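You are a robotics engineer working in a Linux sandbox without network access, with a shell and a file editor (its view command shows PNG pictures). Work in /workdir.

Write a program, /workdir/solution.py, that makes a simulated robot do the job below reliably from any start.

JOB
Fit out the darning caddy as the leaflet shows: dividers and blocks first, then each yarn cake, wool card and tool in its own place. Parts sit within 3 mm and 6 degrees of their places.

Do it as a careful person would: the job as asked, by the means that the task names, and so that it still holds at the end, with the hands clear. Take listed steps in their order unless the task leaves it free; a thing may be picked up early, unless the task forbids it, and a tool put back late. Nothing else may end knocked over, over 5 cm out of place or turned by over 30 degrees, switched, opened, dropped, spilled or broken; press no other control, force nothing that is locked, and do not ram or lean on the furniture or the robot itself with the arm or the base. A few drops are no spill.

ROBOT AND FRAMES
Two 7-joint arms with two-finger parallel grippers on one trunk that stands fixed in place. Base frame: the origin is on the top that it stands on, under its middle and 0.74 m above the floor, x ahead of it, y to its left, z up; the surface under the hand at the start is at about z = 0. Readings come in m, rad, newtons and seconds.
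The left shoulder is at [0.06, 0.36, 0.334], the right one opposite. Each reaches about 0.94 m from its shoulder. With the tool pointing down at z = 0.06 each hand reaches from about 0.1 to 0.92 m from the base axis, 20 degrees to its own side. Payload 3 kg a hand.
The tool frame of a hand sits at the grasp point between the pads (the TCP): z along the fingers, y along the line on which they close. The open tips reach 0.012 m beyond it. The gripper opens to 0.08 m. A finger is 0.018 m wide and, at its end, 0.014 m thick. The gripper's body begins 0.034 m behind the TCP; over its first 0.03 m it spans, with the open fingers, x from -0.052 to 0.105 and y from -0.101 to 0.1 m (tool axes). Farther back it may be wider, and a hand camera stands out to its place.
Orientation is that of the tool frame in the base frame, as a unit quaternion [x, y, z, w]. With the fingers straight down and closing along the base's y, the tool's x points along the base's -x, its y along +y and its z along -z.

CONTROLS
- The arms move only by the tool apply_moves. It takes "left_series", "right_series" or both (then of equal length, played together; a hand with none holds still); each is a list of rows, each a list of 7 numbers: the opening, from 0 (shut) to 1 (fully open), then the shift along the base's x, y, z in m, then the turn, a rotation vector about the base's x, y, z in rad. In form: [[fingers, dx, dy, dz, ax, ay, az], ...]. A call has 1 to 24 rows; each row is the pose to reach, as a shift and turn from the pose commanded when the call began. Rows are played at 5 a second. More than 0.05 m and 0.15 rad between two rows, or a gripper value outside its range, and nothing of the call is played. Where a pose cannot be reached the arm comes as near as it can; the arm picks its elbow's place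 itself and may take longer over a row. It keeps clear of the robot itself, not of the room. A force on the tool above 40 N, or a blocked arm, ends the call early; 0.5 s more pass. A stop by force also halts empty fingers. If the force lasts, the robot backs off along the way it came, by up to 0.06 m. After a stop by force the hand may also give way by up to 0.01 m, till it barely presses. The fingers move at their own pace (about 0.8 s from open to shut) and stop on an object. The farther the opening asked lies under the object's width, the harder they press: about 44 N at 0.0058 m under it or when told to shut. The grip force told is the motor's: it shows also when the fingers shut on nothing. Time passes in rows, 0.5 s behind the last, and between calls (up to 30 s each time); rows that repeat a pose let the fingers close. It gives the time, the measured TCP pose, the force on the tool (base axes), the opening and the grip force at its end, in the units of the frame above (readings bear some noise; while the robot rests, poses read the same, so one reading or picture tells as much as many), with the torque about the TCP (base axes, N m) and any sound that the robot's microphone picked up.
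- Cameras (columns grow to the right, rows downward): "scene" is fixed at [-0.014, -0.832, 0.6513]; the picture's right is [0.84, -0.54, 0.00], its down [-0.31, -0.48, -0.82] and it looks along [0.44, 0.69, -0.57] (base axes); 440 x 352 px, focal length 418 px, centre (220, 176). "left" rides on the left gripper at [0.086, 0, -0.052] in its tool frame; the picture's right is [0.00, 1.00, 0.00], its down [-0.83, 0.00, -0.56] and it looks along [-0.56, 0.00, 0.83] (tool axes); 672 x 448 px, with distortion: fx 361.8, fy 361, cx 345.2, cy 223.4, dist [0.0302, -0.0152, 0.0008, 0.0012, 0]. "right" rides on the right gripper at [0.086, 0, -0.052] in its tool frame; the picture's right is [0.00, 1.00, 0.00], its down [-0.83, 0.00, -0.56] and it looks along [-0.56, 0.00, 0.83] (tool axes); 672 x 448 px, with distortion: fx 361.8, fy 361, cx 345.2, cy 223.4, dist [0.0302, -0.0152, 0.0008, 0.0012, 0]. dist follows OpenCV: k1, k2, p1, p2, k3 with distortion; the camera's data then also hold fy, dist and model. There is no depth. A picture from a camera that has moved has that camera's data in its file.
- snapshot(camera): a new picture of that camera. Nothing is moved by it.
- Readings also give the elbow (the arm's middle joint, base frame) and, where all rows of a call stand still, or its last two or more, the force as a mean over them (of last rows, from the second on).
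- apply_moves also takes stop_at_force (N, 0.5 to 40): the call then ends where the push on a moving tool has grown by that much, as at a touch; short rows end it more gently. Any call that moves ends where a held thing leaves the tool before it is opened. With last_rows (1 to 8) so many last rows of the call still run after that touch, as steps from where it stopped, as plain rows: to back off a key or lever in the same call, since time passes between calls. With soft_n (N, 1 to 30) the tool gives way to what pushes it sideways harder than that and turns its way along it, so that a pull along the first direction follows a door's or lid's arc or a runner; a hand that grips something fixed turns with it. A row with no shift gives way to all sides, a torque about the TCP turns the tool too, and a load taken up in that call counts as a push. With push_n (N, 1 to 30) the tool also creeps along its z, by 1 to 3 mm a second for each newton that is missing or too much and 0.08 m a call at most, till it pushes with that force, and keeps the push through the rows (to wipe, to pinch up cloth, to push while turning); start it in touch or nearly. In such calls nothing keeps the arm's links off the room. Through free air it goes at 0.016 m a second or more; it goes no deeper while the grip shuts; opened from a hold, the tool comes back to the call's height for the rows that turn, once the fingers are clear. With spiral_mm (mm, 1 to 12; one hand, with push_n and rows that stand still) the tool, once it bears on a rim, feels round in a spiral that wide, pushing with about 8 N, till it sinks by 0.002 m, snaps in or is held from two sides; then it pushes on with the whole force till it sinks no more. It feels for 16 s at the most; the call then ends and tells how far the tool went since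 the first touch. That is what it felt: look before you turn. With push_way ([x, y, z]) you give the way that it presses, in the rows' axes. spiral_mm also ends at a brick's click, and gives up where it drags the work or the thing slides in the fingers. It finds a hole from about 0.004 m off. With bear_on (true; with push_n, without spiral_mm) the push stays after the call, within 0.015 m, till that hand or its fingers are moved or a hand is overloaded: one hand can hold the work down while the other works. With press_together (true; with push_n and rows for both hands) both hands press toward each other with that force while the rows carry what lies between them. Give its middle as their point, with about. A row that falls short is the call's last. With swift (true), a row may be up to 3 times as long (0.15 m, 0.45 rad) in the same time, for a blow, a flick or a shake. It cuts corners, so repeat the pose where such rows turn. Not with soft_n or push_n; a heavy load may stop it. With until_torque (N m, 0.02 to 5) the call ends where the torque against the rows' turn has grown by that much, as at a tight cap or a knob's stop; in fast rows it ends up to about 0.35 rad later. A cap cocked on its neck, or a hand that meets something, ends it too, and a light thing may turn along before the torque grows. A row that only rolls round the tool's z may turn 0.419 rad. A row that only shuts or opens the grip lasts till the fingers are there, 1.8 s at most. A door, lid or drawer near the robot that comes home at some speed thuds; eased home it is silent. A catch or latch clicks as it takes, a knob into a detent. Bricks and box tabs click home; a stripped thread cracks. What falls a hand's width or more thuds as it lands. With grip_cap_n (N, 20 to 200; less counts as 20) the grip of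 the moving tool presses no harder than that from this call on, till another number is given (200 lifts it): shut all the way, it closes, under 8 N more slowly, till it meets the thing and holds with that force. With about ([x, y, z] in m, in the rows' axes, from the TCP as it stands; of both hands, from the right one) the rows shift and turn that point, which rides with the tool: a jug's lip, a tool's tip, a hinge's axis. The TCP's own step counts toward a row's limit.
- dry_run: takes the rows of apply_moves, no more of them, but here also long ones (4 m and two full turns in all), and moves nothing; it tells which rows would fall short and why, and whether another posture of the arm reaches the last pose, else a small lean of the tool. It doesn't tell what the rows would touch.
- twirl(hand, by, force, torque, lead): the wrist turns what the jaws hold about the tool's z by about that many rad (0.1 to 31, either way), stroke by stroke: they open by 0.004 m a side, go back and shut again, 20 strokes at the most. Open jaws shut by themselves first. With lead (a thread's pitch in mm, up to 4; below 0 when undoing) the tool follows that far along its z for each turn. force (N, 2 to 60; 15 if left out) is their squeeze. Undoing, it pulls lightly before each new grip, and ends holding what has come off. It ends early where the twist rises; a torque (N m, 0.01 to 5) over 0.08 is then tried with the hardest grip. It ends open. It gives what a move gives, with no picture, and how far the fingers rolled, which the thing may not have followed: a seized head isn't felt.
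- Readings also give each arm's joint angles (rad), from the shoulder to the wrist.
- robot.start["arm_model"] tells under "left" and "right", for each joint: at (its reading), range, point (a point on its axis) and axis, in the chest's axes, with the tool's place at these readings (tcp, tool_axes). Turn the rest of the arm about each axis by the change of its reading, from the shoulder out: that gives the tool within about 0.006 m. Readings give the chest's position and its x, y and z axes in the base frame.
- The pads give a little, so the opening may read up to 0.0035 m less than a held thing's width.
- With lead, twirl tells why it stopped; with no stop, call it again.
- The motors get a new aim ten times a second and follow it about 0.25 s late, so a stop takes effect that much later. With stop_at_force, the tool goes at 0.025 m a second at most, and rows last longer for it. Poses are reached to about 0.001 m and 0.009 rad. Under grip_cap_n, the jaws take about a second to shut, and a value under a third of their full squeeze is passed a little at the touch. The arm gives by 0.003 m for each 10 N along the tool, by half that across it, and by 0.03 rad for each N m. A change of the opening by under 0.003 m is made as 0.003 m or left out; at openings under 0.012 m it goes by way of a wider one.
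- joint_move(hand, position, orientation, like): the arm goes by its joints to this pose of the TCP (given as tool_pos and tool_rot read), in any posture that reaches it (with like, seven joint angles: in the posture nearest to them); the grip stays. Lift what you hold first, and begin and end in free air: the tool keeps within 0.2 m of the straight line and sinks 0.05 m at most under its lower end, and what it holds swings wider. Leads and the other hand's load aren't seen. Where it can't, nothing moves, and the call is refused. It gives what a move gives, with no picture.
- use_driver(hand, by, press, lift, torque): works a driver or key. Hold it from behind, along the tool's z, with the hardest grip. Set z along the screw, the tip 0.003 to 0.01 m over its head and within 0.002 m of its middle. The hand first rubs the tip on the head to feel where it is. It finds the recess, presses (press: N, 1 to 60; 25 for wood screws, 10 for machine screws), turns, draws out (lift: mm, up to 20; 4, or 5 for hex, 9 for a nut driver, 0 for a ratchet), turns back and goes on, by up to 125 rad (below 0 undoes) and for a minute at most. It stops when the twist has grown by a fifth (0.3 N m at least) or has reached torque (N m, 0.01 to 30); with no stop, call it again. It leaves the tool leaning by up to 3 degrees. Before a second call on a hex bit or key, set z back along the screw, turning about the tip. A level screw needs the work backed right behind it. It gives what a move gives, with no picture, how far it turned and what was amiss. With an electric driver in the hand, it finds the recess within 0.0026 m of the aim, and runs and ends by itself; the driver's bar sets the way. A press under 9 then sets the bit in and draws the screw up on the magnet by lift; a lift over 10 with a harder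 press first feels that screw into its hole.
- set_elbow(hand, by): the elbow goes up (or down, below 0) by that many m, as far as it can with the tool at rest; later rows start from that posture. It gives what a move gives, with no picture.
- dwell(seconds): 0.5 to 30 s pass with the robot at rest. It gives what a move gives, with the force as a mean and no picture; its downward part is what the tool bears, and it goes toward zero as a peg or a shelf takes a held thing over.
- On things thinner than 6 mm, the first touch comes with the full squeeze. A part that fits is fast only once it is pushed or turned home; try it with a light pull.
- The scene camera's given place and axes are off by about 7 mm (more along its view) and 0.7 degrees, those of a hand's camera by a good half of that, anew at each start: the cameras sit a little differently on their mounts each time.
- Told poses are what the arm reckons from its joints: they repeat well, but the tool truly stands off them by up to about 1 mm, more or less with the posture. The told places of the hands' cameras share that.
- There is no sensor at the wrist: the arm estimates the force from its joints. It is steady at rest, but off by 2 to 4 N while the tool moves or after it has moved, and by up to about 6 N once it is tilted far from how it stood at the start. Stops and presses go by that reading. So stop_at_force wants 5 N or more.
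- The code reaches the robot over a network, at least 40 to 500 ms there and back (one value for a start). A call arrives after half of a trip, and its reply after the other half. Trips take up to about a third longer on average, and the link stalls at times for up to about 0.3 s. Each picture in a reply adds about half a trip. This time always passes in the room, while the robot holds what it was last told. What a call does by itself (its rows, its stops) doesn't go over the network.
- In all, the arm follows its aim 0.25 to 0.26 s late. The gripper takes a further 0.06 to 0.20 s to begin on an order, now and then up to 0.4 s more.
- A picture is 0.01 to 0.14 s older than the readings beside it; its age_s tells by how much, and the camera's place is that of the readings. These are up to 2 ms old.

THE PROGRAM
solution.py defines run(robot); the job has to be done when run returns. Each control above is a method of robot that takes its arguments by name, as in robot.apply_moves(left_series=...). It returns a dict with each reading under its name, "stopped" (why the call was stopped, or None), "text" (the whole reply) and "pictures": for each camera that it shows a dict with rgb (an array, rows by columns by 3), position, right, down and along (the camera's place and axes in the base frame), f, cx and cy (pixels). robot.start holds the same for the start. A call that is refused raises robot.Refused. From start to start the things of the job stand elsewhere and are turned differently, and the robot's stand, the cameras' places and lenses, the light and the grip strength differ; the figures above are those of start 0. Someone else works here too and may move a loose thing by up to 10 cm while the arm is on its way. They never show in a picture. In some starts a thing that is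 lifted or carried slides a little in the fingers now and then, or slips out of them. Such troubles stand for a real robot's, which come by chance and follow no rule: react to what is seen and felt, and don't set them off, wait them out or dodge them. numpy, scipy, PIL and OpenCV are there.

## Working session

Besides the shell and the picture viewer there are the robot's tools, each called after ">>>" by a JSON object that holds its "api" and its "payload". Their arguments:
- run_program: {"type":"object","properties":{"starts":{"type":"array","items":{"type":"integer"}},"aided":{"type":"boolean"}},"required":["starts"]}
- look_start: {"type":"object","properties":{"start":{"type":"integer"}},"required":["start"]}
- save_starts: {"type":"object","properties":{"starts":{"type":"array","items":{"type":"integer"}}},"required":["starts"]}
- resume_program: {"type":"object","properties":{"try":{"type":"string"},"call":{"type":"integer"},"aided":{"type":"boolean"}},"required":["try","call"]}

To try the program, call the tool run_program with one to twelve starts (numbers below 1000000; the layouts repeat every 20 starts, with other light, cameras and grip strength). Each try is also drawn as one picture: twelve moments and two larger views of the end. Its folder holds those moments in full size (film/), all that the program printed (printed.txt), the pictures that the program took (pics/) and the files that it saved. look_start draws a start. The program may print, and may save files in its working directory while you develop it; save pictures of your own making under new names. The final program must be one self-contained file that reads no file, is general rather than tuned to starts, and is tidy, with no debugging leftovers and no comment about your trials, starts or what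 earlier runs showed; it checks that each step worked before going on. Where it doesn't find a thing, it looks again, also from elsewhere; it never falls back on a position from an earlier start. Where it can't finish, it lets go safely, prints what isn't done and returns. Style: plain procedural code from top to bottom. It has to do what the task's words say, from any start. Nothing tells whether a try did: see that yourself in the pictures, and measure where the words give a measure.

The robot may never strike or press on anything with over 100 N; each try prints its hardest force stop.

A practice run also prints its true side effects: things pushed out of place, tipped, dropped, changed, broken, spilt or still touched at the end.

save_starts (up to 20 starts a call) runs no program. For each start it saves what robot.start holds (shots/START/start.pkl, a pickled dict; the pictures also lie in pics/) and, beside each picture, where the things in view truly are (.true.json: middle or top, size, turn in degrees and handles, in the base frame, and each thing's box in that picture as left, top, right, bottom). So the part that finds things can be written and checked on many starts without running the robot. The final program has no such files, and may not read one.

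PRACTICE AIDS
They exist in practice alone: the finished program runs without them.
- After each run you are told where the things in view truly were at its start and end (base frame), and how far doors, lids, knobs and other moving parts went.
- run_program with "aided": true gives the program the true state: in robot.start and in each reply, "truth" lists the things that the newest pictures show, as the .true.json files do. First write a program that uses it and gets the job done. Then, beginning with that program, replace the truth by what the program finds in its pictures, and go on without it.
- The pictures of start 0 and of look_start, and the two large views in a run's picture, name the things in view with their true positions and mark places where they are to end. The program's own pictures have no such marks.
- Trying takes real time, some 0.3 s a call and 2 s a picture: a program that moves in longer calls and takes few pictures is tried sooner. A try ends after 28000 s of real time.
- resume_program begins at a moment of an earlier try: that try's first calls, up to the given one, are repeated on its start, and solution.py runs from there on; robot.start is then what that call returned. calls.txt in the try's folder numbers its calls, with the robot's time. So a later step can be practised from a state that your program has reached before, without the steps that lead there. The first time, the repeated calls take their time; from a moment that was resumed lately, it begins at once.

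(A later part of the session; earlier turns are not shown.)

```bash
cd /workdir && sed -n 1200,1660p solution.py
```

```text
    rest(robot)
    return take_view(robot, side)


# ---------------------------------------------------------------- finding the things

# How far a pose may be off: along x, y, z and about them.
LEVEL_PLAY = (3, 3, 0.5, 0.15, 0.15, 2)
STANDING_PLAY = (2, 2, 0.5, 1.5, 1.5, 3)
LOOSE_PLAY = (3, 3, 4, 8, 8, 8)
UNCALIBRATED_PLAY = (3, 3, 6, 0.6, 0.6, 1.5)

# Where the left camera takes overviews; the right one takes them opposite.
IN_A_ROW = ((375, 430), (375, 220), (375, 0))
STAGGERED = ((410, 500), (320, 290), (460, 150), (330, 30))

TABLE = ((450, 0), (300, 640))      # the middle of the area that is searched, and how far it spans from there
NEARBY = (110, 110)      # the span of a search that is small enough to try all tilts
UPRIGHT = (0, 0, 0)
STAND_FLOOR = 13.0
LEDGES = (6, 25, 45, 63)      # about the heights of the board, the stands, the caddy's rim and what is in the caddy
# The support that leaves no doubt about a part.
CERTAIN = {"cake": 0.6, "mushroom": 0.66, "card": 0.6, "tool": 0.45, "needle case": 0.5,
           **dict.fromkeys(("long divider", "short divider", "slotted block", "drilled block"), 0.72)}


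def tilt_of(name):
    return angle_between(WORLD[name][:3, 2], UP)


def is_lying(frame):
    return frame[2, 2] < 0.65


def fallen_tilts(name):
    if KIND[name] in ROUND:
        return [(0, 102 if KIND[name] == "mushroom" else 90, 0)]
    if KIND[name] in FLAT:
        return [(90, 0, 0), (0, 90, 0)][:1 + (KIND[name] == "card")]
    return [(90, 0, 0), (0, 90, 0), (180, 0, 0)]


def tumbled_tilts():
    """Tilts about all level axes, some 22 degrees apart."""
    return [tilt * heading(axis) for tilt, count in ((22, 3), (45, 6), (68, 7), (90, 8), (112, 7))
            for axis in np.arange(count) * 180 / count]


def ground(views, name):
    """Put a loose part on the floor, and level, if it nearly is so. A lying cake has tipped off the board."""
    frame, middle, score = WORLD[name], middle_of(name), support(views, name)
    axes = [UP] if KIND[name] in ROUND else [*np.eye(3), *-np.eye(3)]
    top = frame[:3, :3] @ max(axes, key=lambda axis: frame[2, :3] @ axis)
    level = angle_between(top, UP) < 7
    settled = turned(frame, level * np.degrees(np.cross(top, UP)), middle)
    points = carry(settled, shape_of(name)["cloud"])
    gap = np.min(points[:, 2] - floor_under(middle if level else points))
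    if abs(gap) < 5:
        WORLD[name] = raised(settled, -gap)
        if refine(views, name, (2, 2, 0.2, 0.2, 0.2, 3)) < score - (0.15 if level else 0.05):
            WORLD[name] = frame
    if KIND[name] == "cake" and is_lying(frame) and "board" in WORLD:
        outward = (carry(inverse(WORLD["board"]), middle) / SHAPES["board"]["half"])[:2] ** 5
        if frame[:2, 2] @ outward < 0:
            WORLD[name] = turned(WORLD[name], 180 * WORLD[name][:3, 0], middle_of(name))


def find(views, name, middle=TABLE[0], span=TABLE[1], fallen=False, least=SURE):
    """Search the views for a thing round a point, and give its support. A fallen part may lie in any way."""
    kind = KIND[name]
    if kind in ("board", "basket", "leaflet"):
        tilt = (0, -55, 0) if kind == "leaflet" else UPRIGHT
        rests = resting(name, [tilt], [0], range(-12, 13, 2))
        return locate(views, name, [rests], middle, span, (4, 4, 0.3, 0.1, 0.1, 1.5), least)
    if name not in SEAT:
        return locate(views, name, [resting(name, [UPRIGHT], [BOARD_TOP])], middle, span, LEVEL_PLAY, least)
    if kind in IN_STANDS and not fallen:
        return locate(views, name, [resting(name, [UPRIGHT], [STAND_FLOOR])], middle, span, STANDING_PLAY, least)
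    tilts = [UPRIGHT] + [(0, 20, 0), *fallen_tilts(name)] * (kind in ROUND)
    if fallen and kind not in ROUND and max(span) <= NEARBY[0]:
        tilts = [UPRIGHT, *fallen_tilts(name), *tumbled_tilts()]
    elif fallen:
        leans = [np.multiply(tilt, share)
                 for tilt in fallen_tilts(name)[:1 + (kind == "card")] for share in (0.25, 0.6)]
        tilts = [UPRIGHT, *fallen_tilts(name), *leans]
    families = [resting(name, [tilt], [floor]) for tilt in tilts for floor in LEDGES[:4 if fallen else 1]]
    if fallen and SEAT[name][0] in ("caddy", *PLACED):
        families.append([pose(-place_of(name)[:3, 3] * (1, 1, 0)) @ place_of(name)])
    score = locate(views, name, families, middle, span, LOOSE_PLAY, least)
    if score and not carrier_of(name):
        ground(views, name)
    return score


def find_caddy(views):
    """Search the views of each camera by themselves, for the two do not agree before they are calibrated."""
    best = 0
    for side in HANDS:
        best = locate([view for view in views if view["side"] == side], "caddy",
                      [resting("caddy", [UPRIGHT], [BOARD_TOP])], *TABLE, UNCALIBRATED_PLAY, max(best, 0.66)) or best
    return best


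def overviews(robot, places):
    """Views from high up: each empty hand takes them on its own side."""
    tool = tool_pose((0, 0, 0), 0, 25)
    return [look_from(robot, side, pose((x, y * OUTWARD[side], 440) - (tool @ hand["mount"])[:3, 3]) @ tool)
            for side, hand in HANDS.items() if not hand["holds"] for x, y in places]


def look_at(robot, side, point, distance, pitch, yaw):
    """A view of a point, from as near the wished yaw as the arm can have it."""
    tools = [tool for tool in viewpoints(side, point, distance, (pitch, pitch + 20)) if strain(side, tool) < 0.9]
    cloud = world_cloud()
    for tool in sorted(tools, key=lambda tool: length(turn_of(tool @ inverse(tool_pose(point, yaw, pitch)))))[:8]:
        if is_free(side, tool, cloud) and reachable(robot, side, route(side, tool)):
            return [look_from(robot, side, tool)]
    return []


def calibrate(all_views):
    """Find the caddy in each view of one camera by itself, and from that how the camera truly sits on its hand.

    This is done over till it changes nothing more and all views agree with it.
    """
    for _ in range(5):
        yaw, scores = bearing(WORLD["caddy"][:3, 0]), []
        WORLD["caddy"] = levelled(WORLD["caddy"], BOARD_TOP)
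        known, rests = dict(WORLD), resting("caddy", [UPRIGHT], [BOARD_TOP], yaw + np.arange(-2, 3))
        views = [view for view in all_views if len(seen_skin(view, "caddy")) > 60]
        if not views:
            raise RuntimeError("one of the cameras does not get to see the caddy")
        for view in views:
            locate([view], "caddy", [rests], middle_of("caddy"), (30, 30), UNCALIBRATED_PLAY, SURE)
            scores.append(polish([view], "caddy", (3, 3, 4, 0.5, 0.5, 1)))
            blame_view(view, "caddy", known)
        trusted = [view for view, score in zip(views, scores) if score >= 0.8 * max(scores)]
        fit(trusted, {"caddy": (20, 20, 0.3, 0.1, 0.1, 5)}, exact=(), calibrate=True)
        for view in all_views:
            view["error"] = np.eye(4)
            view.pop("field", None)
        fit(views, {"caddy": (5, 5, 0.3, 0.1, 0.1, 2)}, exact=(), calibrate=True)
        scores = [support([view], "caddy") for view in views]
        if length((WORLD["caddy"] - known["caddy"])[:3, 3]) < 0.5 and min(scores) > 0.75 * max(scores):
            return


def face_label(views):
    """Turn the caddy's pose so that its x points away from the side that bears the label."""
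    paper = []
    for end in (-1, 1):
        points = carry(WORLD["caddy"], lattice([72.1 * end], range(-25, 26, 5), range(14, 27, 4)))
        shares = [0]
        for view in views:
            eye, pixels = camera_of(view)[:3, 3], project(view, points)[0]
            if end * unit(eye - points[0]) @ WORLD["caddy"][:3, 0] > 0.25 and framed(view, pixels).all():
                colours = sample(view["rgb"], pixels[None])[0] * HANDS[view["side"]]["gains"]
                shares.append(np.median(colours.min(axis=1) / (colours.max(axis=1) + 1)))
        paper.append(max(shares))
    if paper[1] > paper[0] + 0.15 and paper[0] > 0:
        WORLD["caddy"] = WORLD["caddy"] @ spun(180)


def survey(robot):
    """Look the table over, calibrate both cameras on the caddy, and find all things."""
    park_both(robot)
    wide = overviews(robot, IN_A_ROW)
    if not find_caddy(wide):
        wide += overviews(robot, STAGGERED)
        if not find_caddy(wide):
            raise RuntimeError("the caddy is not to be seen")
    find(wide, "leaflet", (680, 0), (200, 450))
    near = [view for side in ("right", "left") for yaw, pitch in ((0, 30), (0, 0), (80, 10), (160, 10))
            for view in look_at(robot, side, middle_of("caddy"), 270, pitch, -yaw * OUTWARD[side])]
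    places = []
    for side in HANDS:
        calibrate([view for view in wide + near if view["side"] == side])
        places.append(WORLD["caddy"][:3, 3].copy())
    WORLD["caddy"] = pose((places[0] - places[1]) / 2) @ WORLD["caddy"]
    fit(wide + near, {"caddy": (0.3, 0.3, 0.3, 0.05, 0.05, 0.1)}, exact=())
    if find(wide, "leaflet", (680, 0), (200, 450)):
        for side in HANDS:
            balance_colours(wide + near, side)
    face_label(near)
    for name in ("board", "card stand", "tool stand"):
        if not find(wide, name):
            find(wide + overviews(robot, STAGGERED), name)
    if "board" in WORLD:
        WORLD["board"] = levelled(WORLD["board"], 0)
    find(wide, "basket", (400, 650), (200, 200))
    for name in ("slotted block", "drilled block", "rack"):
        find(wide + near, name)
    for name in SEAT:
        if name not in WORLD:
            look_for(robot, wide, name, STAGGERED)


def look_closely(robot, point):
    """Views of a point from several sides, by the nearer hand that is free."""
    side = min(HANDS, key=lambda side: (bool(HANDS[side]["holds"]), -OUTWARD[side] * point[1]))
    return [view for yaw, pitch in ((0, 10), (80, 15), (160, 0))
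            for view in look_at(robot, side, point, 250, pitch, -yaw * OUTWARD[side])]


def face_wool(views, name):
    """Turn a card's pose so that the wool is wound nearer to its top than to its foot."""
    evidence = 0
    for view in views:
        low, middle, high = (sample(view["rgb"], project(view, carry(WORLD[name], points))[0][None])[0].mean(axis=0)
                             for z in (19, 31, 43) for points in [lattice(range(-15, 16, 5), [0], [z])])
        evidence += length(middle - low) - length(middle - high)
    if evidence < 0:
        WORLD[name] = turned(WORLD[name], 180 * WORLD[name][:3, 1], middle_of(name))


def confirm(robot, name):
    """Find a loose part afresh from close by, and forget it if it is not there."""
    views, least = look_closely(robot, middle_of(name)), 0.7 * CERTAIN[KIND[name]]
    if len(views) > 1 and not find(views, name, middle_of(name), (50, 50), fallen=True, least=least):
        del WORLD[name]
    elif KIND[name] == "card" and tilt_of(name) > 12:
        face_wool(views, name)
    return name in WORLD


def look_for(robot, views, name, more_places, spots=()):
    """Find a part in the views at hand, else by closer looks at its stands, else by more overviews.

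    A part that has got lost is searched for most thoroughly round the spots where it may have fallen.
    """
    certain = CERTAIN[KIND[name]]
    least = max(SURE, 0.6 * certain)
    near_home = (middle_of("rack"), (60, 60)) if homes_of(name) == ["rack"] else ()
    score = find(views, name, *near_home)
    for area in [*[(spot, NEARBY) for spot in spots], TABLE]:
        if score < certain:
            score = find(views, name, *area, fallen=True, least=max(score, least)) or score
    for home in homes_of(name):
        if score < certain:
            closer = look_closely(robot, middle_of(home) + 30 * UP)
            score = find(closer, name, middle_of(home), NEARBY, least=max(score, SURE)) or score
    if score < certain:
        score = find(views + overviews(robot, more_places), name, fallen=True, least=max(score, least)) or score
    if score and (spots or tilt_of(name) > 7 or score < certain):
        confirm(robot, name)
    return name in WORLD


def in_view(views, name):
    """Whether the views show enough of a thing to tell if it is there."""
    return any(seen and len(seen["points"]) > 25 and len(seen_skin(view, name)) > 25
               for view in views for seen in [seen_edges(view, name)])


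def track(views, name, play):
    """Measure the caddy or a stand afresh, and search round it if it matches badly; gives its support."""
    score, known = polish(views, name, play), dict(WORLD)
    if score < 0.75 and find(views, name, middle_of(name), (125, 125)):
        elsewhere = polish(views, name, play)
        if elsewhere > max(score + 0.08, 0.6):
            return elsewhere
        WORLD.update(known)
    return score


def follow_changes(views, names):
    """Look for those of the loose things that the views do not show where they were."""
    for name in names:
        if name in WORLD and name not in PLACED and not holder_of(name) and in_view(views, name):
            known = dict(WORLD)
            gone = support(views, name) < SURE and refine(views, name, STANDING_PLAY) < SURE
            WORLD.update(known)
            if gone:
                find(views, name, middle_of(name), (125, 125), least=1.8 * SURE)


def look_again(robot, name):
    """After a surprise: look the table over, and find the part that is being worked on afresh."""
    views = overviews(robot, STAGGERED)
    spots = [middle_of(thing) for thing in (name, "caddy") if thing in WORLD]
    if not holder_of(name):
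        WORLD.pop(name, None)
    for holder in ("caddy", *STANDS):
        if holder in WORLD:
            track(views, holder, LEVEL_PLAY)
        else:
            find(views, holder)
    follow_changes(views, SEAT)
    return name in WORLD or look_for(robot, views, name, IN_A_ROW, spots)


# ---------------------------------------------------------------- choosing a grip

# The ways to take each kind: the width in the fingers, the spot on the part (x, z), the axis that they close
# along, and the cost.
GRIPS = {"long divider": [(4, 0, 42, "y", 0), (40, 0, 47, "x", 1)],
         "short divider": [(4, 0, 41, "y", 0), (4, 17, 32, "y", 0), (4, -17, 32, "y", 0), (25, 0, 47, "x", 1)],
         "block": [(54, 0, 44, "y", 0), (58, 0, 44, "x", 0)],
         "cake": [(49, 0, 44.5, "y", 0), (49, 0, 48.5, "y", 3)], "mushroom": [(19, 0, 66, "y", 0)],
         "card": [(3, 0, 64, "y", 0)], "tool": [(12, 0, 57, "y", 0)], "needle case": [(16, 0, 65, "y", 0)]}
# The same for parts that lie; here the last figure tells how far under the spot the finger tips may go.
LYING_GRIPS = {
    "long divider": [(40, 0, 43, "x", -0.5), *[(30, x, 15, "z", -0.5) for x in (-70, -45, 45, 70)]],
    "short divider": [(25, 0, 42, "x", -0.5), *[(30, x, 15, "z", -0.5) for x in (-50, -26, 26, 50)]],
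    "card": [(44, 0, 54, "x", 0.8), (44, 0, 12, "x", 0.8), (62, 0, 31, "z", 0.8), (3, 0, 60, "y", 6)],
    "block": [(54, 0, 28, "y", -4), (58, 0, 28, "x", -3), (54, 0, 14, "y", 6), (58, 0, 14, "x", 6)],
    "cake": [(49, 0, 30, "y", 22), (49, 0, 40, "y", 22), (48, 0, 24, "z", 5)],
    "mushroom": [(19, 0, 62, "y", 12), (19, 0, 72, "y", 12), (50, 0, 8, "y", 22),
                 (50, 0, 8, "y+", 22), (50, 0, 8, "y-", 22)],
    "tool": [(12, 0, 54, "y", 3.5)], "needle case": [(16, 0, 62, "y", 5.5)]}
# The turn of a grip for each of these axes.
CLOSING = {"x": (0, 0, 90), "y": (0, 0, 0), "z": (90, 0, 0), "y+": (0, 0, 22), "y-": (0, 0, -22)}
DROPS = (0, 4, 8, 12, 14)      # how far over its place a part may be let go once it is in
NEARLY_UPRIGHT = pose((0, 0, 4), (0, -15, 0))


def steadied(name):
    """The pose for which a grip is chosen: upright if the part nearly is, a round one with its y level."""
    frame = WORLD[name]
    if tilt_of(name) < 6 or carrier_of(name):
        pivot = (10 if carrier_of(name) else 2 * shape_of(name)["half"][2] - 5) * UP
        return pose(carry(frame, pivot) - pivot) @ spun(bearing(frame[:3, 0]))
    if KIND[name] in ROUND:
        return frame @ spun(bearing(frame[2, :2]))
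    return frame


def spin_between(frame, other):
    """The turn about its own z that brings a pose nearest to another."""
    relative = inverse(frame) @ other
    return np.degrees(np.arctan2(relative[1, 0] - relative[0, 1], relative[0, 0] + relative[1, 1]))


def off_floor(tool, width, depth):
    """A tool pose, drawn up till its finger tips are clear of the floor and at most so deep under where it was."""
    upward = unit(UP - tool[2, 1] * tool[:3, 1])
    tips = carry(tool, lattice((-9, 9), (-width / 2 - 18, width / 2 + 18), [12]))
    needs = [0, *((tool[:3, 3] - tips) @ upward - depth), *((floor_under(tips) + 2.5 - tips[:, 2]) / upward[2])]
    return pose(max(needs) * upward) @ tool


def grips_of(name, start):
    """Tool poses in the frame of a part, each with the width that the fingers meet and its cost."""
    kind, grips = "block" if "block" in name else KIND[name], []
    if not is_lying(start):
        turns = np.arange(0, 360, 7.5 if kind in ROUND else 180)
        for (width, x, z, axis, cost), turn, pitch in itertools.product(GRIPS[kind], turns, range(-40, 41, 10)):
            grip = pose((x, 0, z), CLOSING[axis]) @ tool_pose((0, 0, 0), turn, pitch)
            grips.append((grip, width, cost + abs(pitch) / 20))
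    if start[2, 2] < 0.9:
        for (width, x, z, axis, depth), turn, pitch in itertools.product(LYING_GRIPS[kind], (0, 180), range(0, 360, 5)):
            tool = start @ pose((x, 0, z), CLOSING[axis]) @ tool_pose((0, 0, 0), turn, pitch)
            if tool[2, 2] < -0.5:
                cost = 1.3 + tool[2, 2] + 4 * abs(tool[2, 1]) * (kind in ROUND)
                grips.append((inverse(start) @ off_floor(tool, width, depth), width, cost))
                if kind in FLAT and tool[2, 3] > BOARD_TOP + 10:
                    grips.append((inverse(start) @ off_floor(tool, width, depth + 5), width, 1 + tool[2, 2]))
    return [option for option in grips if (start @ option[0])[2, 2] < -0.5]


def place_of(name):
    """A part's pose as the leaflet has it. A short divider goes a little way along with the long one's notch."""
    holder, place = SEAT[name]
    if KIND[name] == "short divider" and "long divider" in PLACED:
        slack = carry(inverse(WORLD["caddy"]) @ WORLD["long divider"], (place[1, 3], 0, 0)) - place[:3, 3]
        place = pose(np.clip(slack, -0.6, 0.6) * (0.5, 0.5, 0)) @ place
    return WORLD[holder] @ place


def seat_of(name, frame=None):
    """A part's place, in that turn about its axis which looks the same and is nearest to its pose."""
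    seat = place_of(name)
    spin = spin_between(seat, WORLD[name] if frame is None else frame)
    if KIND[name] in ROUND:
        return seat @ spun(spin)
    return seat @ spun(180 * (abs(spin) > 90 and KIND[name] != "drilled block"))


def spins_of(name):
    kind = KIND[name]
    return np.arange(0, 360, 7.5) if kind in ROUND else [0] if kind == "drilled block" else [0, 180]


def room_at(name, points):
    return distances(points + 10 * UP, [solid for other in WORLD if other not in (name, "board")
                                        for solid in solids_of(other)])


def free_spots(name):
    """Points on the open board for a part, well apart from each other, the best first."""
    if "board" not in WORLD:
        return []
    points = carry(WORLD["board"], lattice(range(-90, 136, 15), range(-390, 391, 15), [0])) * (1, 1, 0)
    handy = np.all([length((points - shoulder)[:, :2]) > 250 for shoulder in SHOULDERS.values()], axis=0)
    points, spots = points[handy] + BOARD_TOP * UP, []
    room = room_at(name, points)
    for index in np.argsort(length(points - middle_of(name)) - 6 * np.minimum(room, 120)):
        if room[index] > 50 and all(length(points[index] - other) > 65 for other in [middle_of(name), *spots]):
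            spots.append(points[index])
    return spots[:12]


def finger_room(tool, width, spares, cloud):
    """The cost of having open fingers round a part there, and the opening that suits."""
    for cost, spare in enumerate(spares):
        opening = float(np.clip(width + spare, 12.5, FULL_OPENING))
        gap = hand_gap(tool, opening, cloud, 8)
        if gap > 1.2:
            return 0.5 * cost + (8 - gap) / 8, opening
    return np.inf, None


def effort(side, tool, cloud):
    """The cost of bringing a hand to a pose; endless if the arm cannot, or if its wrist has no room."""
    load = strain(side, tool)
    if load > 1.1 or not wrist_is_clear(side, tool, cloud):
        return np.inf
    crossing = max(0, -OUTWARD[side] * tool[1, 3]) / 250
    cramp = max(0, 160 - wrist_of(side, tool)[0]) / 20
    return max(1.5 * load, 9 * load - 4.5) + crossing + cramp + abs(polar(side, tool)[3]) / 400


def alike(first, second):
    change = inverse(first) @ second
    return length(turn_of(change)) < 12 and length(change[:3, 3]) < 50


def takings(side, name, start, grips):
    """The ways in which a hand can take a part in a pose."""
    cloud = world_cloud([name])
    own = carry(start, shape_of(name)["cloud"])
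    for grip, width, grip_cost in grips:
        cost = effort(side, start @ grip, cloud)
        if cost < np.inf and hand_gap(start @ grip, width + 7, own) > 0.3:
            room_cost, opening = finger_room(start @ grip, width, (24, 14, 7, 3)[:3 + (KIND[name] == "cake")], cloud)
            tries = sum((plan["name"], plan["side"]) == (name, side) and alike(plan["grip"], grip) for plan in TRIED)
            if room_cost < np.inf:
                yield {"name": name, "side": side, "start": start, "grip": grip, "width": width, "opening": opening,
                       "cost": cost + room_cost + grip_cost + tries}


def ending(side, tool, width, drops, cloud):
    """What it costs a hand to let go in a pose, how far above it that has to be, and the opening."""
    load = effort(side, tool, cloud)
    for drop in drops if load < np.inf else []:
        cost, release = finger_room(raised(tool, drop), width, (14, 8, 4), cloud)
        if cost < np.inf:
            return load + cost + drop / 4, drop, release
    return np.inf, None, None


def plans_for(name, goals, final):
    """All ways to take a part and let it go at one of the goals (pose and cost), the best first."""
    cloud, start = world_cloud([name]), steadied(name)
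    options = [taking for side in HANDS for taking in takings(side, name, start, grips_of(name, start))]
    plans, endings = [], {}
    for taking, (goal, goal_cost) in itertools.product(options, goals):
        tool = goal @ taking["grip"]
        key = (taking["side"], *np.round(tool.ravel(), 2))
        if key not in endings:
            endings[key] = ending(taking["side"], tool, taking["width"], DROPS if final else (0,), cloud)
```

```bash
cd /workdir && sed -n 1660,2126p solution.py
```

```text
            endings[key] = ending(taking["side"], tool, taking["width"], DROPS if final else (0,), cloud)
        cost, drop, release = endings[key]
        plans.append({**taking, "cost": taking["cost"] + cost + goal_cost, "goal": goal, "drop": drop,
                      "release": release, "final": final, "caddy": WORLD["caddy"]})
    return sorted((plan for plan in plans if plan["cost"] < np.inf), key=lambda plan: plan["cost"])


def seated_goals(name):
    keeps_turn = KIND[name] in IN_STANDS and "divider" not in name
    return [(seat_of(name) @ spun(spin), keeps_turn * (spin != 0)) for spin in spins_of(name)]


def standing_goals(name, spots):
    """A round part that lies may be let go a little short of upright: it rights itself."""
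    stances = [(np.eye(4), 0), (NEARLY_UPRIGHT, 1)][:1 + (KIND[name] in ROUND and is_lying(WORLD[name]))]
    return [(pose(spot) @ spun(spin) @ stance, 0.05 * rank + cost)
            for stance, cost in stances for rank, spot in enumerate(spots) for spin in range(0, 360, 30)]


def lying_goals(name):
    """Poses on the open board from which a hand can seat a slim part, or stand up any other.

    A flat part that is held by its foot may be let go with the foot still raised: it drops flat.
    """
    cloud, spots, goals = world_cloud([name]), free_spots(name), []
    ends = seated_goals(name) if KIND[name] in SLIM else standing_goals(name, spots[:2])
    on_edge = "block" in name or KIND[name] == "card" and abs(WORLD[name][2, 0]) > 0.7
    rests = resting(name, fallen_tilts(name)[:1 + on_edge], [0], [0])
    for lying in [rest @ spun(spin) for rest in rests for spin in (0, 180)[KIND[name] in ROUND:]]:
        grips = [option for spot in spots[:1] for option in grips_of(name, pose(spot) @ lying)]
        useful = {side: [(grip, width, cost) for grip, width, cost in grips
                         if any(ending(side, end @ grip, width, (0, 8), cloud)[0] < 6 for end, _ in ends)]
                  for side in HANDS}
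        for spot, yaw in itertools.product(spots, range(0, 360, 30)):
            goal = pose(spot) @ spun(yaw) @ lying
            costs = [taking["cost"] for side in HANDS for taking in takings(side, name, goal, useful[side])]
            if costs and part_gap(name, raised(goal, 10)) > 8:
                goals.append((goal, min(costs) + 3 / len(costs)))
    goals = sorted(goals, key=lambda goal: goal[1])[:60]
    top = 2 * shape_of(name)["half"][2] * UP
    return goals + [(turned(goal, 35 * np.cross(UP, goal[:3, 2]), carry(goal, top)), cost + 2)
                    for goal, cost in goals if KIND[name] in FLAT]


def rounds_of_plans(name):
    """First the plans that seat a part, then those that stand it up on the board, then those that lay it handier.

    Only the parts that hardly stand alone go straight from lying to their places.
    """
    if KIND[name] in IN_STANDS or not is_lying(WORLD[name]):
        yield plans_for(name, seated_goals(name), True)
    if KIND[name] not in SLIM:
        yield plans_for(name, standing_goals(name, free_spots(name)), False)
    if tilt_of(name) > 25:
        yield plans_for(name, lying_goals(name), False)


def without_flaw(robot, plans):
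    """Ask the robot about the first plan; if it falls short, leave out all plans with the same flaw."""
    side, take, leave = plans[0]["side"], *(plans[0][end] @ plans[0]["grip"] for end in ("start", "goal"))
    stops = [HANDS[side]["aim"], raised(take, 110), take, raised(take, 110), raised(leave, 110), leave]
    way = [from_polar(side, row) for first, last in zip(stops, stops[1:])
           for row in np.linspace(polar(side, first), polar(side, last), 5)[1:]]
    make_way(robot, side, way)
    for end, tool, count in (("start", take, 12), ("goal", leave, 20)):
        if not reachable(robot, side, way[:count]):
            return [plan for plan in plans if plan["side"] != side or not alike(plan[end] @ plan["grip"], tool)]
    return plans


def choose_plan(robot, name):
    """The best plan that the robot itself finds within its reach, if need be with its arms unwound."""
    for options in filter(None, rounds_of_plans(name)):
        for unwind in (any(is_wound(side) for side in HANDS), True):
            if unwind:
                park_both(robot)
            plans = options
            while plans:
                plan, plans = plans[0], without_flaw(robot, plans)
                if plans and plans[0] is plan:
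                    return plan
    raise RuntimeError(f"neither hand can take the {name} as it lies")


# ---------------------------------------------------------------- taking a part

def still_there(view, name):
    """Measure a loose part, and its stand, afresh in a close view; tells whether it is where it was thought to be."""
    known, stand, kind = dict(WORLD), carrier_of(name), KIND[name]
    if not stand or polish([view], stand, (3, 3, 1.2, 0.1, 0.1, 1.5)) > 1.5 * SURE:
        frames, play = [WORLD[name]], (2, 2, 1, 2, 2, 4) if tilt_of(name) > 3 else (2, 2, 0.2, 0.2, 0.2, 3)
        if stand and kind in FLAT:
            frames += [steadied(name) @ turned(np.eye(4), (lean, 0, 0), 5 * UP) for lean in (-4, 0, 4)]
            play = (0.7, 1.5, 0.2, 2.5, 0.2, 0.3)
        elif stand:
            play = (1, 1, 0.2, 1, 1, 3)
        least = SURE if kind == "card" else 0.55 * CERTAIN[kind]
        if best_of([view], name, frames, play) > least and length(WORLD[name][:3, 3] - known[name][:3, 3]) < 10:
            return True
    WORLD.update(known)
    return False


def approach(robot, name, plan):
    """Look at a part from just above it; gives the hand's pose for taking it, or None if there is no room."""
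    side, planned = plan["side"], plan["start"] @ plan["grip"]
    HANDS[side]["fingers"] = max(plan["opening"], 30)
    travel(robot, side, raised(planned, 50))
    set_fingers(robot, side, plan["opening"])
    view = take_view(robot, side)
    if not still_there(view, name):
        raise RuntimeError(f"the {name} is not where it was")
    follow_changes([view], [other for other in SEAT if KIND[other] not in IN_STANDS])
    moved = steadied(name) @ spun(spin_between(steadied(name), plan["start"]) * (KIND[name] in ROUND)) @ plan["grip"]
    target = pose(moved[:3, 3], turn_of(moved @ inverse(planned)) * UP) @ pose(-planned[:3, 3]) @ planned
    return target if hand_gap(target, plan["opening"], world_cloud([name])) > 0.3 else None


def take(robot, name, plan, target):
    side, hand = plan["side"], HANDS[plan["side"]]
    glide(robot, side, raised(target, 30), 10)
    if not glide(robot, side, target, 4, stop_at_force=9):
        raise RuntimeError(f"the fingers met something on their way to the {name}")
    if KIND[name] in IN_STANDS and is_lying(WORLD[name]):
        glide(robot, side, raised(target, -4.5), 0.7, stop_at_force=5)
    set_fingers(robot, side, 0, grip_cap_n=30)
    if not plan["width"] - 3.5 < hand["opening"] < plan["width"] + 4 or hand["opening"] < 1:
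        raise RuntimeError(f"the fingers did not close on the {name}")
    hand.update(holds=name, width=plan["width"], grasp=inverse(plan["grip"]), plan=plan)
    WORLD[name] = hand["tool"] @ hand["grasp"]
    glide(robot, side, raised(hand["aim"], 30), 5)


# ---------------------------------------------------------------- putting a part in its place

IN_HAND_PLAY = (2.5, 0.8, 2.5, 1, 3, 0.5)
SLIDING_PLAYS = (IN_HAND_PLAY, (3, 0.8, 7, 2, 4, 0.5), (7, 0.8, 7, 1, 5, 0.5), (4, 0.8, 5, 2, 12, 0.5))
SWINGING_PLAY = (6, 0.8, 6, 1, 7, 0.5)
TRACKING_PLAY = (0.8, 0.4, 0.8, 0.6, 1.5, 0.3)
SEATED_PLAY = (1.5, 1.5, 1.5, 2.5, 2.5, 0.7)
# How well the foot of each kind is lined up before it goes down.
FINE = {"long divider": 0.6, "short divider": 0.6, "slotted block": 0.8, "drilled block": 0.8, "cake": 0.8,
        "mushroom": 0.8, "card": 0.6, "tool": 0.45, "needle case": 0.45}
# How far a part may seem to sit aside, too high and askew. Only cakes and the mushroom have room to stand off;
# all else is right once it is down in its place.
LEEWAY = {**dict.fromkeys(FINE, (4.5, 2.8, 8)), **dict.fromkeys(SLIM, (6, 4.5, 10)),
          "cake": (2.1, 2.8, 5), "mushroom": (2.1, 2.8, 5)}


def foot_offsets(name):
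    """For the corners of a part's foot: how far they are from their places, in the axes of the place."""
    half = shape_of(name)["half"] * (0.3 if KIND[name] in ROUND else 1)
    corners = lattice((-half[0], half[0]), (-half[1], half[1]), [0])
    return carry(inverse(seat_of(name)) @ WORLD[name], corners) - corners


def doubt(views, name):
    """How unsure the foot of a part would remain after fitting it to these views."""
    knowledge = np.eye(6) / 9
    for view in views:
        seen = seen_edges(view, name)
        if seen:
            levers = leverage(seen, WORLD[name]) * seen["weight"][:, None]
            knowledge += levers.T @ levers / 6
    return np.sqrt(np.diag(inverse(knowledge))[:5] @ (1, 1, 0.3, 0.3, 0.3))


def post_watcher(robot, view, name):
    """Bring the free hand to where its camera best adds to the view of the hand that holds a part."""
    holder, side = HANDS[view["side"]], OTHER[view["side"]]
    hand, cloud = HANDS[side], world_cloud()
    point = (WORLD[name][:3, 3] + seat_of(name)[:3, 3]) / 2 + 5 * UP
    hands = hand_solids(holder["tool"], holder["opening"], 1.5)
    options = []
    for tool in [hand["aim"], *viewpoints(side, point, 290, (-25, -10)), *viewpoints(side, point, 350, (-25,))]:
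        if strain(side, tool) < 0.6 and arms_gap(side, tool) > 35 and is_free(side, tool, cloud):
            planned = {**view, "side": side, "told": tool @ hand["mount"], "error": np.eye(4),
                       "hands": hands + hand_solids(tool, FULL_OPENING, 1.5, "fingers")}
            cost = doubt([view, planned], name) + 0.1 * doubt([planned], "caddy") + 0.03 * effort(side, tool, cloud)
            options.append((cost * (0.92 if tool is hand["aim"] else 1), tool))
    for _, tool in sorted(options, key=lambda option: option[0])[:10]:
        if tool is hand["aim"] and hand["fingers"] == FULL_OPENING:
            return
        hand["fingers"] = FULL_OPENING
        way = route(side, tool)
        if min(arms_gap(side, step) for step in way) > 20 and reachable(robot, side, way):
            play(robot, side, way)
            return rest(robot)


def sees_caddy(robot, view, name):
    """Measure the caddy afresh in the view of the hand that holds a part, else in one of the free hand."""
    play = (2, 2, 0.3, 0.05, 0.05, 1)
    if track([view], "caddy", play) > 1.8 * SURE:
        return True
    post_watcher(robot, view, name)
    return track([take_view(robot, OTHER[view["side"]])], "caddy", play) > 1.8 * SURE


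def settle(views, name, plays, swings=()):
    """Fit a part within the first of the plays; within another one, or swung round, if that suits much better."""
    frame, results = WORLD[name], []
    for play, swing in [*itertools.product(plays, [0]), *itertools.product([SWINGING_PLAY], swings)]:
        if swing and max(score for score, _ in results) > 0.75 * CERTAIN[KIND[name]]:
            break
        WORLD[name] = frame
        nudge(name, frame_of(name), (0, 0, 0, 0, swing, 0))
        score = [refine(views, name, play) for _ in range(1 + bool(swing))][-1]
        results.append((score - (0.15 if swing else 0.08 if results else 0), WORLD[name]))
    WORLD[name] = max(results, key=lambda result: result[0])[1]


def measure(robot, side, name, *plays):
    """Fit a part and the things that take it to new views of both hands; gives the part's support."""
    views = [take_view(robot, side), take_view(robot, OTHER[side])]
    if in_view(views[1:], "caddy"):
        known = dict(WORLD)
        polish(views[1:], "caddy", (2, 2, 1, 0.1, 0.1, 0.3))
        blame_view(views[1], "caddy", known)
    settle(views, name, plays, (-40, -20, 20, 40) if holder_of(name) else ())
    plays = {"caddy": (1.5, 1.5, 0.8, 0.15, 0.15, 0.7), name: plays[0]}
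    if SEAT[name][0] != "caddy":
        plays[SEAT[name][0]] = (0.5, 0.5, 0.2, 0.2, 0.2, 0.7)
    elif KIND[name] == "short divider":
        plays["long divider"] = (0.3, 0.3, 0.2, 0.5, 0.5, 0.2)
    fit(views, plays, exact=(side,))
    if holder_of(name):
        HANDS[side]["grasp"] = inverse(HANDS[side]["tool"]) @ WORLD[name]
    return max(support(views, name), support(views[:1], name))


def rim_height(name, narrow=2.6):
    """How far above its place a part comes to the narrow part of its way in."""
    seat = seat_of(name)
    narrow = max(narrow, part_gap(name, raised(seat, 8)) + 0.6)
    return next(height for height in range(60, 7, -1) if part_gap(name, raised(seat, height)) < narrow) - 2


def line_up(robot, side, name, height):
    """Hold a part right over its place, at a height; tells whether it is near enough to go on.

    A tool that is nearly upright is only shifted, for it may pivot between the pads.
    """
    for _ in range(4):
        goal = raised(seat_of(name), height)
        if KIND[name] in ("tool", "needle case") and tilt_of(name) < 1.6:
            goal[:3, :3] = WORLD[name][:3, :3]
        shift_hand(robot, side, goal @ inverse(WORLD[name]))
        if measure(robot, side, name, TRACKING_PLAY, *SLIDING_PLAYS[:2]) < 0.4 * SURE:
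            raise RuntimeError(f"the {name} is not to be seen in the fingers")
        offsets = foot_offsets(name)
        if not alike(goal, WORLD[name]):
            return False
        if np.abs(offsets[:, :2]).max() < FINE[KIND[name]] and np.ptp(offsets[:, 2]) < 1.5:
            break
    return np.abs(offsets[:, :2]).max() < 2.5


def wiggle(robot, side, name, size):
    """Feel round in growing circles, with the push that the hand has."""
    aim, foot = HANDS[side]["aim"], WORLD[name][:3, 3]
    twist = 0 if KIND[name] in ROUND else np.degrees(0.7 * size / shape_of(name)["half"][0])
    play(robot, side, [pose(size * share * heading(67 * step))
                       @ turned(aim, twist * share * np.sin(0.45 * step) * UP, foot)
                       for step, share in enumerate([*np.linspace(0.4, 1, 19), 0.5, 0, 0])])


def lower(robot, side, name, height, step, **options):
    glide(robot, side, raised(HANDS[side]["aim"], height - foot_offsets(name)[:, 2].mean()), step, **options)


def enter(robot, side, name, rim):
    """Lower a part that is lined up past the rim of its place; tells whether it was seen to go in."""
    lower(robot, side, name, rim - 3, 0.8)
    for size in (0, 1.0, 1.6):
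        if size:
            wiggle(robot, side, name, size)
        rest(robot, 0.5)
        measure(robot, side, name, TRACKING_PLAY, IN_HAND_PLAY)
        if foot_offsets(name)[:, 2].max() < rim - 1.2:
            return True
    return False


def sink(robot, side, name, height):
    """Lower a part that has gone in to a height over its place; tells whether it got there."""
    for size in (0, 1.0, 1.6):
        if size:
            glide(robot, side, raised(HANDS[side]["aim"], -2), 1)
            wiggle(robot, side, name, size)
            rest(robot, 0.5)
            measure(robot, side, name, TRACKING_PLAY, IN_HAND_PLAY)
        lower(robot, side, name, height, 2, stop_at_force=8)
        if foot_offsets(name)[:, 2].mean() < height + 4.5:
            return True
    return False


def insert(robot, name, plan):
    side, hand = plan["side"], HANDS[plan["side"]]
    goal, rim = seat_of(name, WORLD["caddy"] @ inverse(plan["caddy"]) @ plan["goal"]), rim_height(name)
    hover = max(rim + 22, rim_height(name, 7) + 8)
    view = look_from(robot, side, raised(goal, rim + 65) @ inverse(hand["grasp"]))
    if not sees_caddy(robot, view, name) or length((goal - place_of(name))[:3, 3]) > 8:
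        raise RuntimeError("the caddy is not where it was")
    glide(robot, side, raised(seat_of(name), hover) @ inverse(hand["grasp"]), 10)
    post_watcher(robot, take_view(robot, side), name)
    for _ in range(3):
        if measure(robot, side, name, *SLIDING_PLAYS) < 0.5 * SURE:
            raise RuntimeError(f"the {name} is not to be seen in the fingers")
        tool, cloud = seat_of(name) @ inverse(hand["grasp"]), world_cloud([name])
        cramped = hand_gap(raised(tool, plan["drop"] + 3), hand["width"], cloud) < 0.6
        if cramped or not alike(tool, plan["goal"] @ plan["grip"]):
            cost, plan["drop"], plan["release"] = ending(side, tool, hand["width"], DROPS, cloud)
            if cost == np.inf:
                put_back(robot, name)
                raise RuntimeError(f"the hand has no room to put the {name} in as it holds it")
        glide(robot, side, raised(tool, rim + 10), 3)
        if (line_up(robot, side, name, rim + 3) and enter(robot, side, name, rim)
                and sink(robot, side, name, plan["drop"])):
            return
        lower(robot, side, name, hover, 3)
        rest(robot)
    raise RuntimeError(f"the {name} does not go into its place")


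def set_down(robot, name, goal):
    """Lower a held part onto a pose till it touches. The hand makes up for a slip only if it has room for that."""
    side = holder_of(name)
    hand, tool = HANDS[side], goal @ HANDS[side]["plan"]["grip"]
    travel(robot, side, raised(tool, 50))
    rest(robot)
    settle([take_view(robot, side)], name, SLIDING_PLAYS)
    hand["grasp"] = inverse(hand["tool"]) @ WORLD[name]
    if ending(side, goal @ inverse(hand["grasp"]), hand["width"], (0, 4), world_cloud([name]))[0] < np.inf:
        tool = goal @ inverse(hand["grasp"])
    glide(robot, side, raised(tool, 35), 4)
    glide(robot, side, raised(tool, -4), 1.5, stop_at_force=6)


def let_go(robot, side, opening):
    hand = HANDS[side]
    hand["holds"] = None
    set_fingers(robot, side, opening)
    glide(robot, side, raised(hand["aim"], 25), 5)
    glide(robot, side, raised(hand["aim"], 30), 15)
    rest(robot)


def tick_off(name):
    """Count a part as done if it has been found sitting as it should."""
    error, middle = inverse(seat_of(name)) @ WORLD[name], shape_of(name)["middle"]
    offset = carry(error, middle) - middle
    if np.all(np.less((length(offset[:2]), offset[2], length(turn_of(error))), LEEWAY[KIND[name]])):
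        WORLD[name] = place_of(name) if KIND[name] in SLIM else WORLD[name] @ inverse(seat_of(name)) @ place_of(name)
        PLACED.append(name)


def check_place(robot, side, name):
    """Look at a part that has been let go in its place."""
    WORLD[name] = place_of(name)
    if measure(robot, side, name, SEATED_PLAY, (2, 2, 7, 4, 4, 2)) < 0.6 * SURE:
        raise RuntimeError(f"the {name} is not to be seen in its place")
    tick_off(name)


# ---------------------------------------------------------------- the job

def move_part(robot, name):
    """Take a part, unless it is held already, and bring it to its place or stand it up on the board."""
    if not holder_of(name):
        plan = choose_plan(robot, name)
        TRIED.append(plan)
        target = approach(robot, name, plan)
        if target is None:
            return
        take(robot, name, plan, target)
    plan = HANDS[holder_of(name)]["plan"]
    if plan["final"]:
        insert(robot, name, plan)
    else:
        set_down(robot, name, plan["goal"])
    let_go(robot, plan["side"], plan["release"])
    if plan["final"]:
        check_place(robot, plan["side"], name)
    elif not confirm(robot, name):
        raise RuntimeError(f"the {name} is not to be seen where it was put down")


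def back_off(robot):
    """Lift both hands clear of whatever they are near; empty fingers that are shut open a little first."""
    for side, hand in HANDS.items():
        if not hand["holds"] and hand["fingers"] == 0:
            set_fingers(robot, side, max(hand["opening"] + 6, 12.5))
        if hand["aim"][2, 3] < 170:
            glide(robot, side, raised(hand["aim"], 55), 6)


def put_back(robot, name):
    """Return a held part to where it was taken from."""
    plan = HANDS[holder_of(name)]["plan"]
    set_down(robot, name, plan["start"])
    let_go(robot, plan["side"], plan["opening"])


def empty_hands(robot):
    """Put back what a hand still holds; where that fails, the hand lowers it till it touches and lets go there."""
    for side, hand in HANDS.items():
        try:
            back_off(robot)
            if hand["holds"]:
                put_back(robot, hand["holds"])
        except (RuntimeError, robot.Refused):
            if hand["holds"]:
                glide(robot, side, raised(hand["aim"], -hand["aim"][2, 3]), 4, stop_at_force=6)
                let_go(robot, side, hand["plan"]["opening"])


def fit_part(robot, name):
    """Work on one part until it has been seen in its place; tells whether that came about."""
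    trouble = name not in WORLD
    for attempt in range(10):
        try:
            if trouble:
                back_off(robot)
                if holder_of(name) and attempt % 3 == 0:
                    put_back(robot, name)
                if not look_again(robot, name):
                    raise RuntimeError(f"the {name} is not to be found")
                if not holder_of(name):
                    tick_off(name)
            trouble = False
            if name not in PLACED:
                move_part(robot, name)
        except (RuntimeError, robot.Refused) as error:
            print(f"Trouble with the {name}: {error}.")
            trouble = True
        if name in PLACED:
            return True
    empty_hands(robot)
    return False


def fit_all(robot):
    """Dividers and blocks go in one by one; any later part that cannot be fitted gets another turn at the end."""
    survey(robot)
    if all(fit_part(robot, step[0]) for step in FITTINGS):
        for name, *_ in CONTENTS * 2:
            if name not in PLACED:
                fit_part(robot, name)


def run(robot):
    for state in (WORLD, PLACED, TRIED):
        state.clear()
    HANDS.update({side: {"holds": None, "fix": np.eye(4), "gains": np.ones(3)} for side in OTHER})
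    note(robot.start)
    for side, hand in HANDS.items():
        hand.update(aim=hand["tool"], fingers=FULL_OPENING,
                    mount=inverse(hand["tool"]) @ told_camera(robot.start["pictures"][side]))
    for stage in (fit_all, empty_hands, park_both):
        try:
            stage(robot)
        except Exception as error:
            print(f"Stopped: {error}.")
    missing = [name for name in SEAT if name not in PLACED]
    print(f"Not done: {', '.join(missing)}." if missing else "All parts are in their places.")
```

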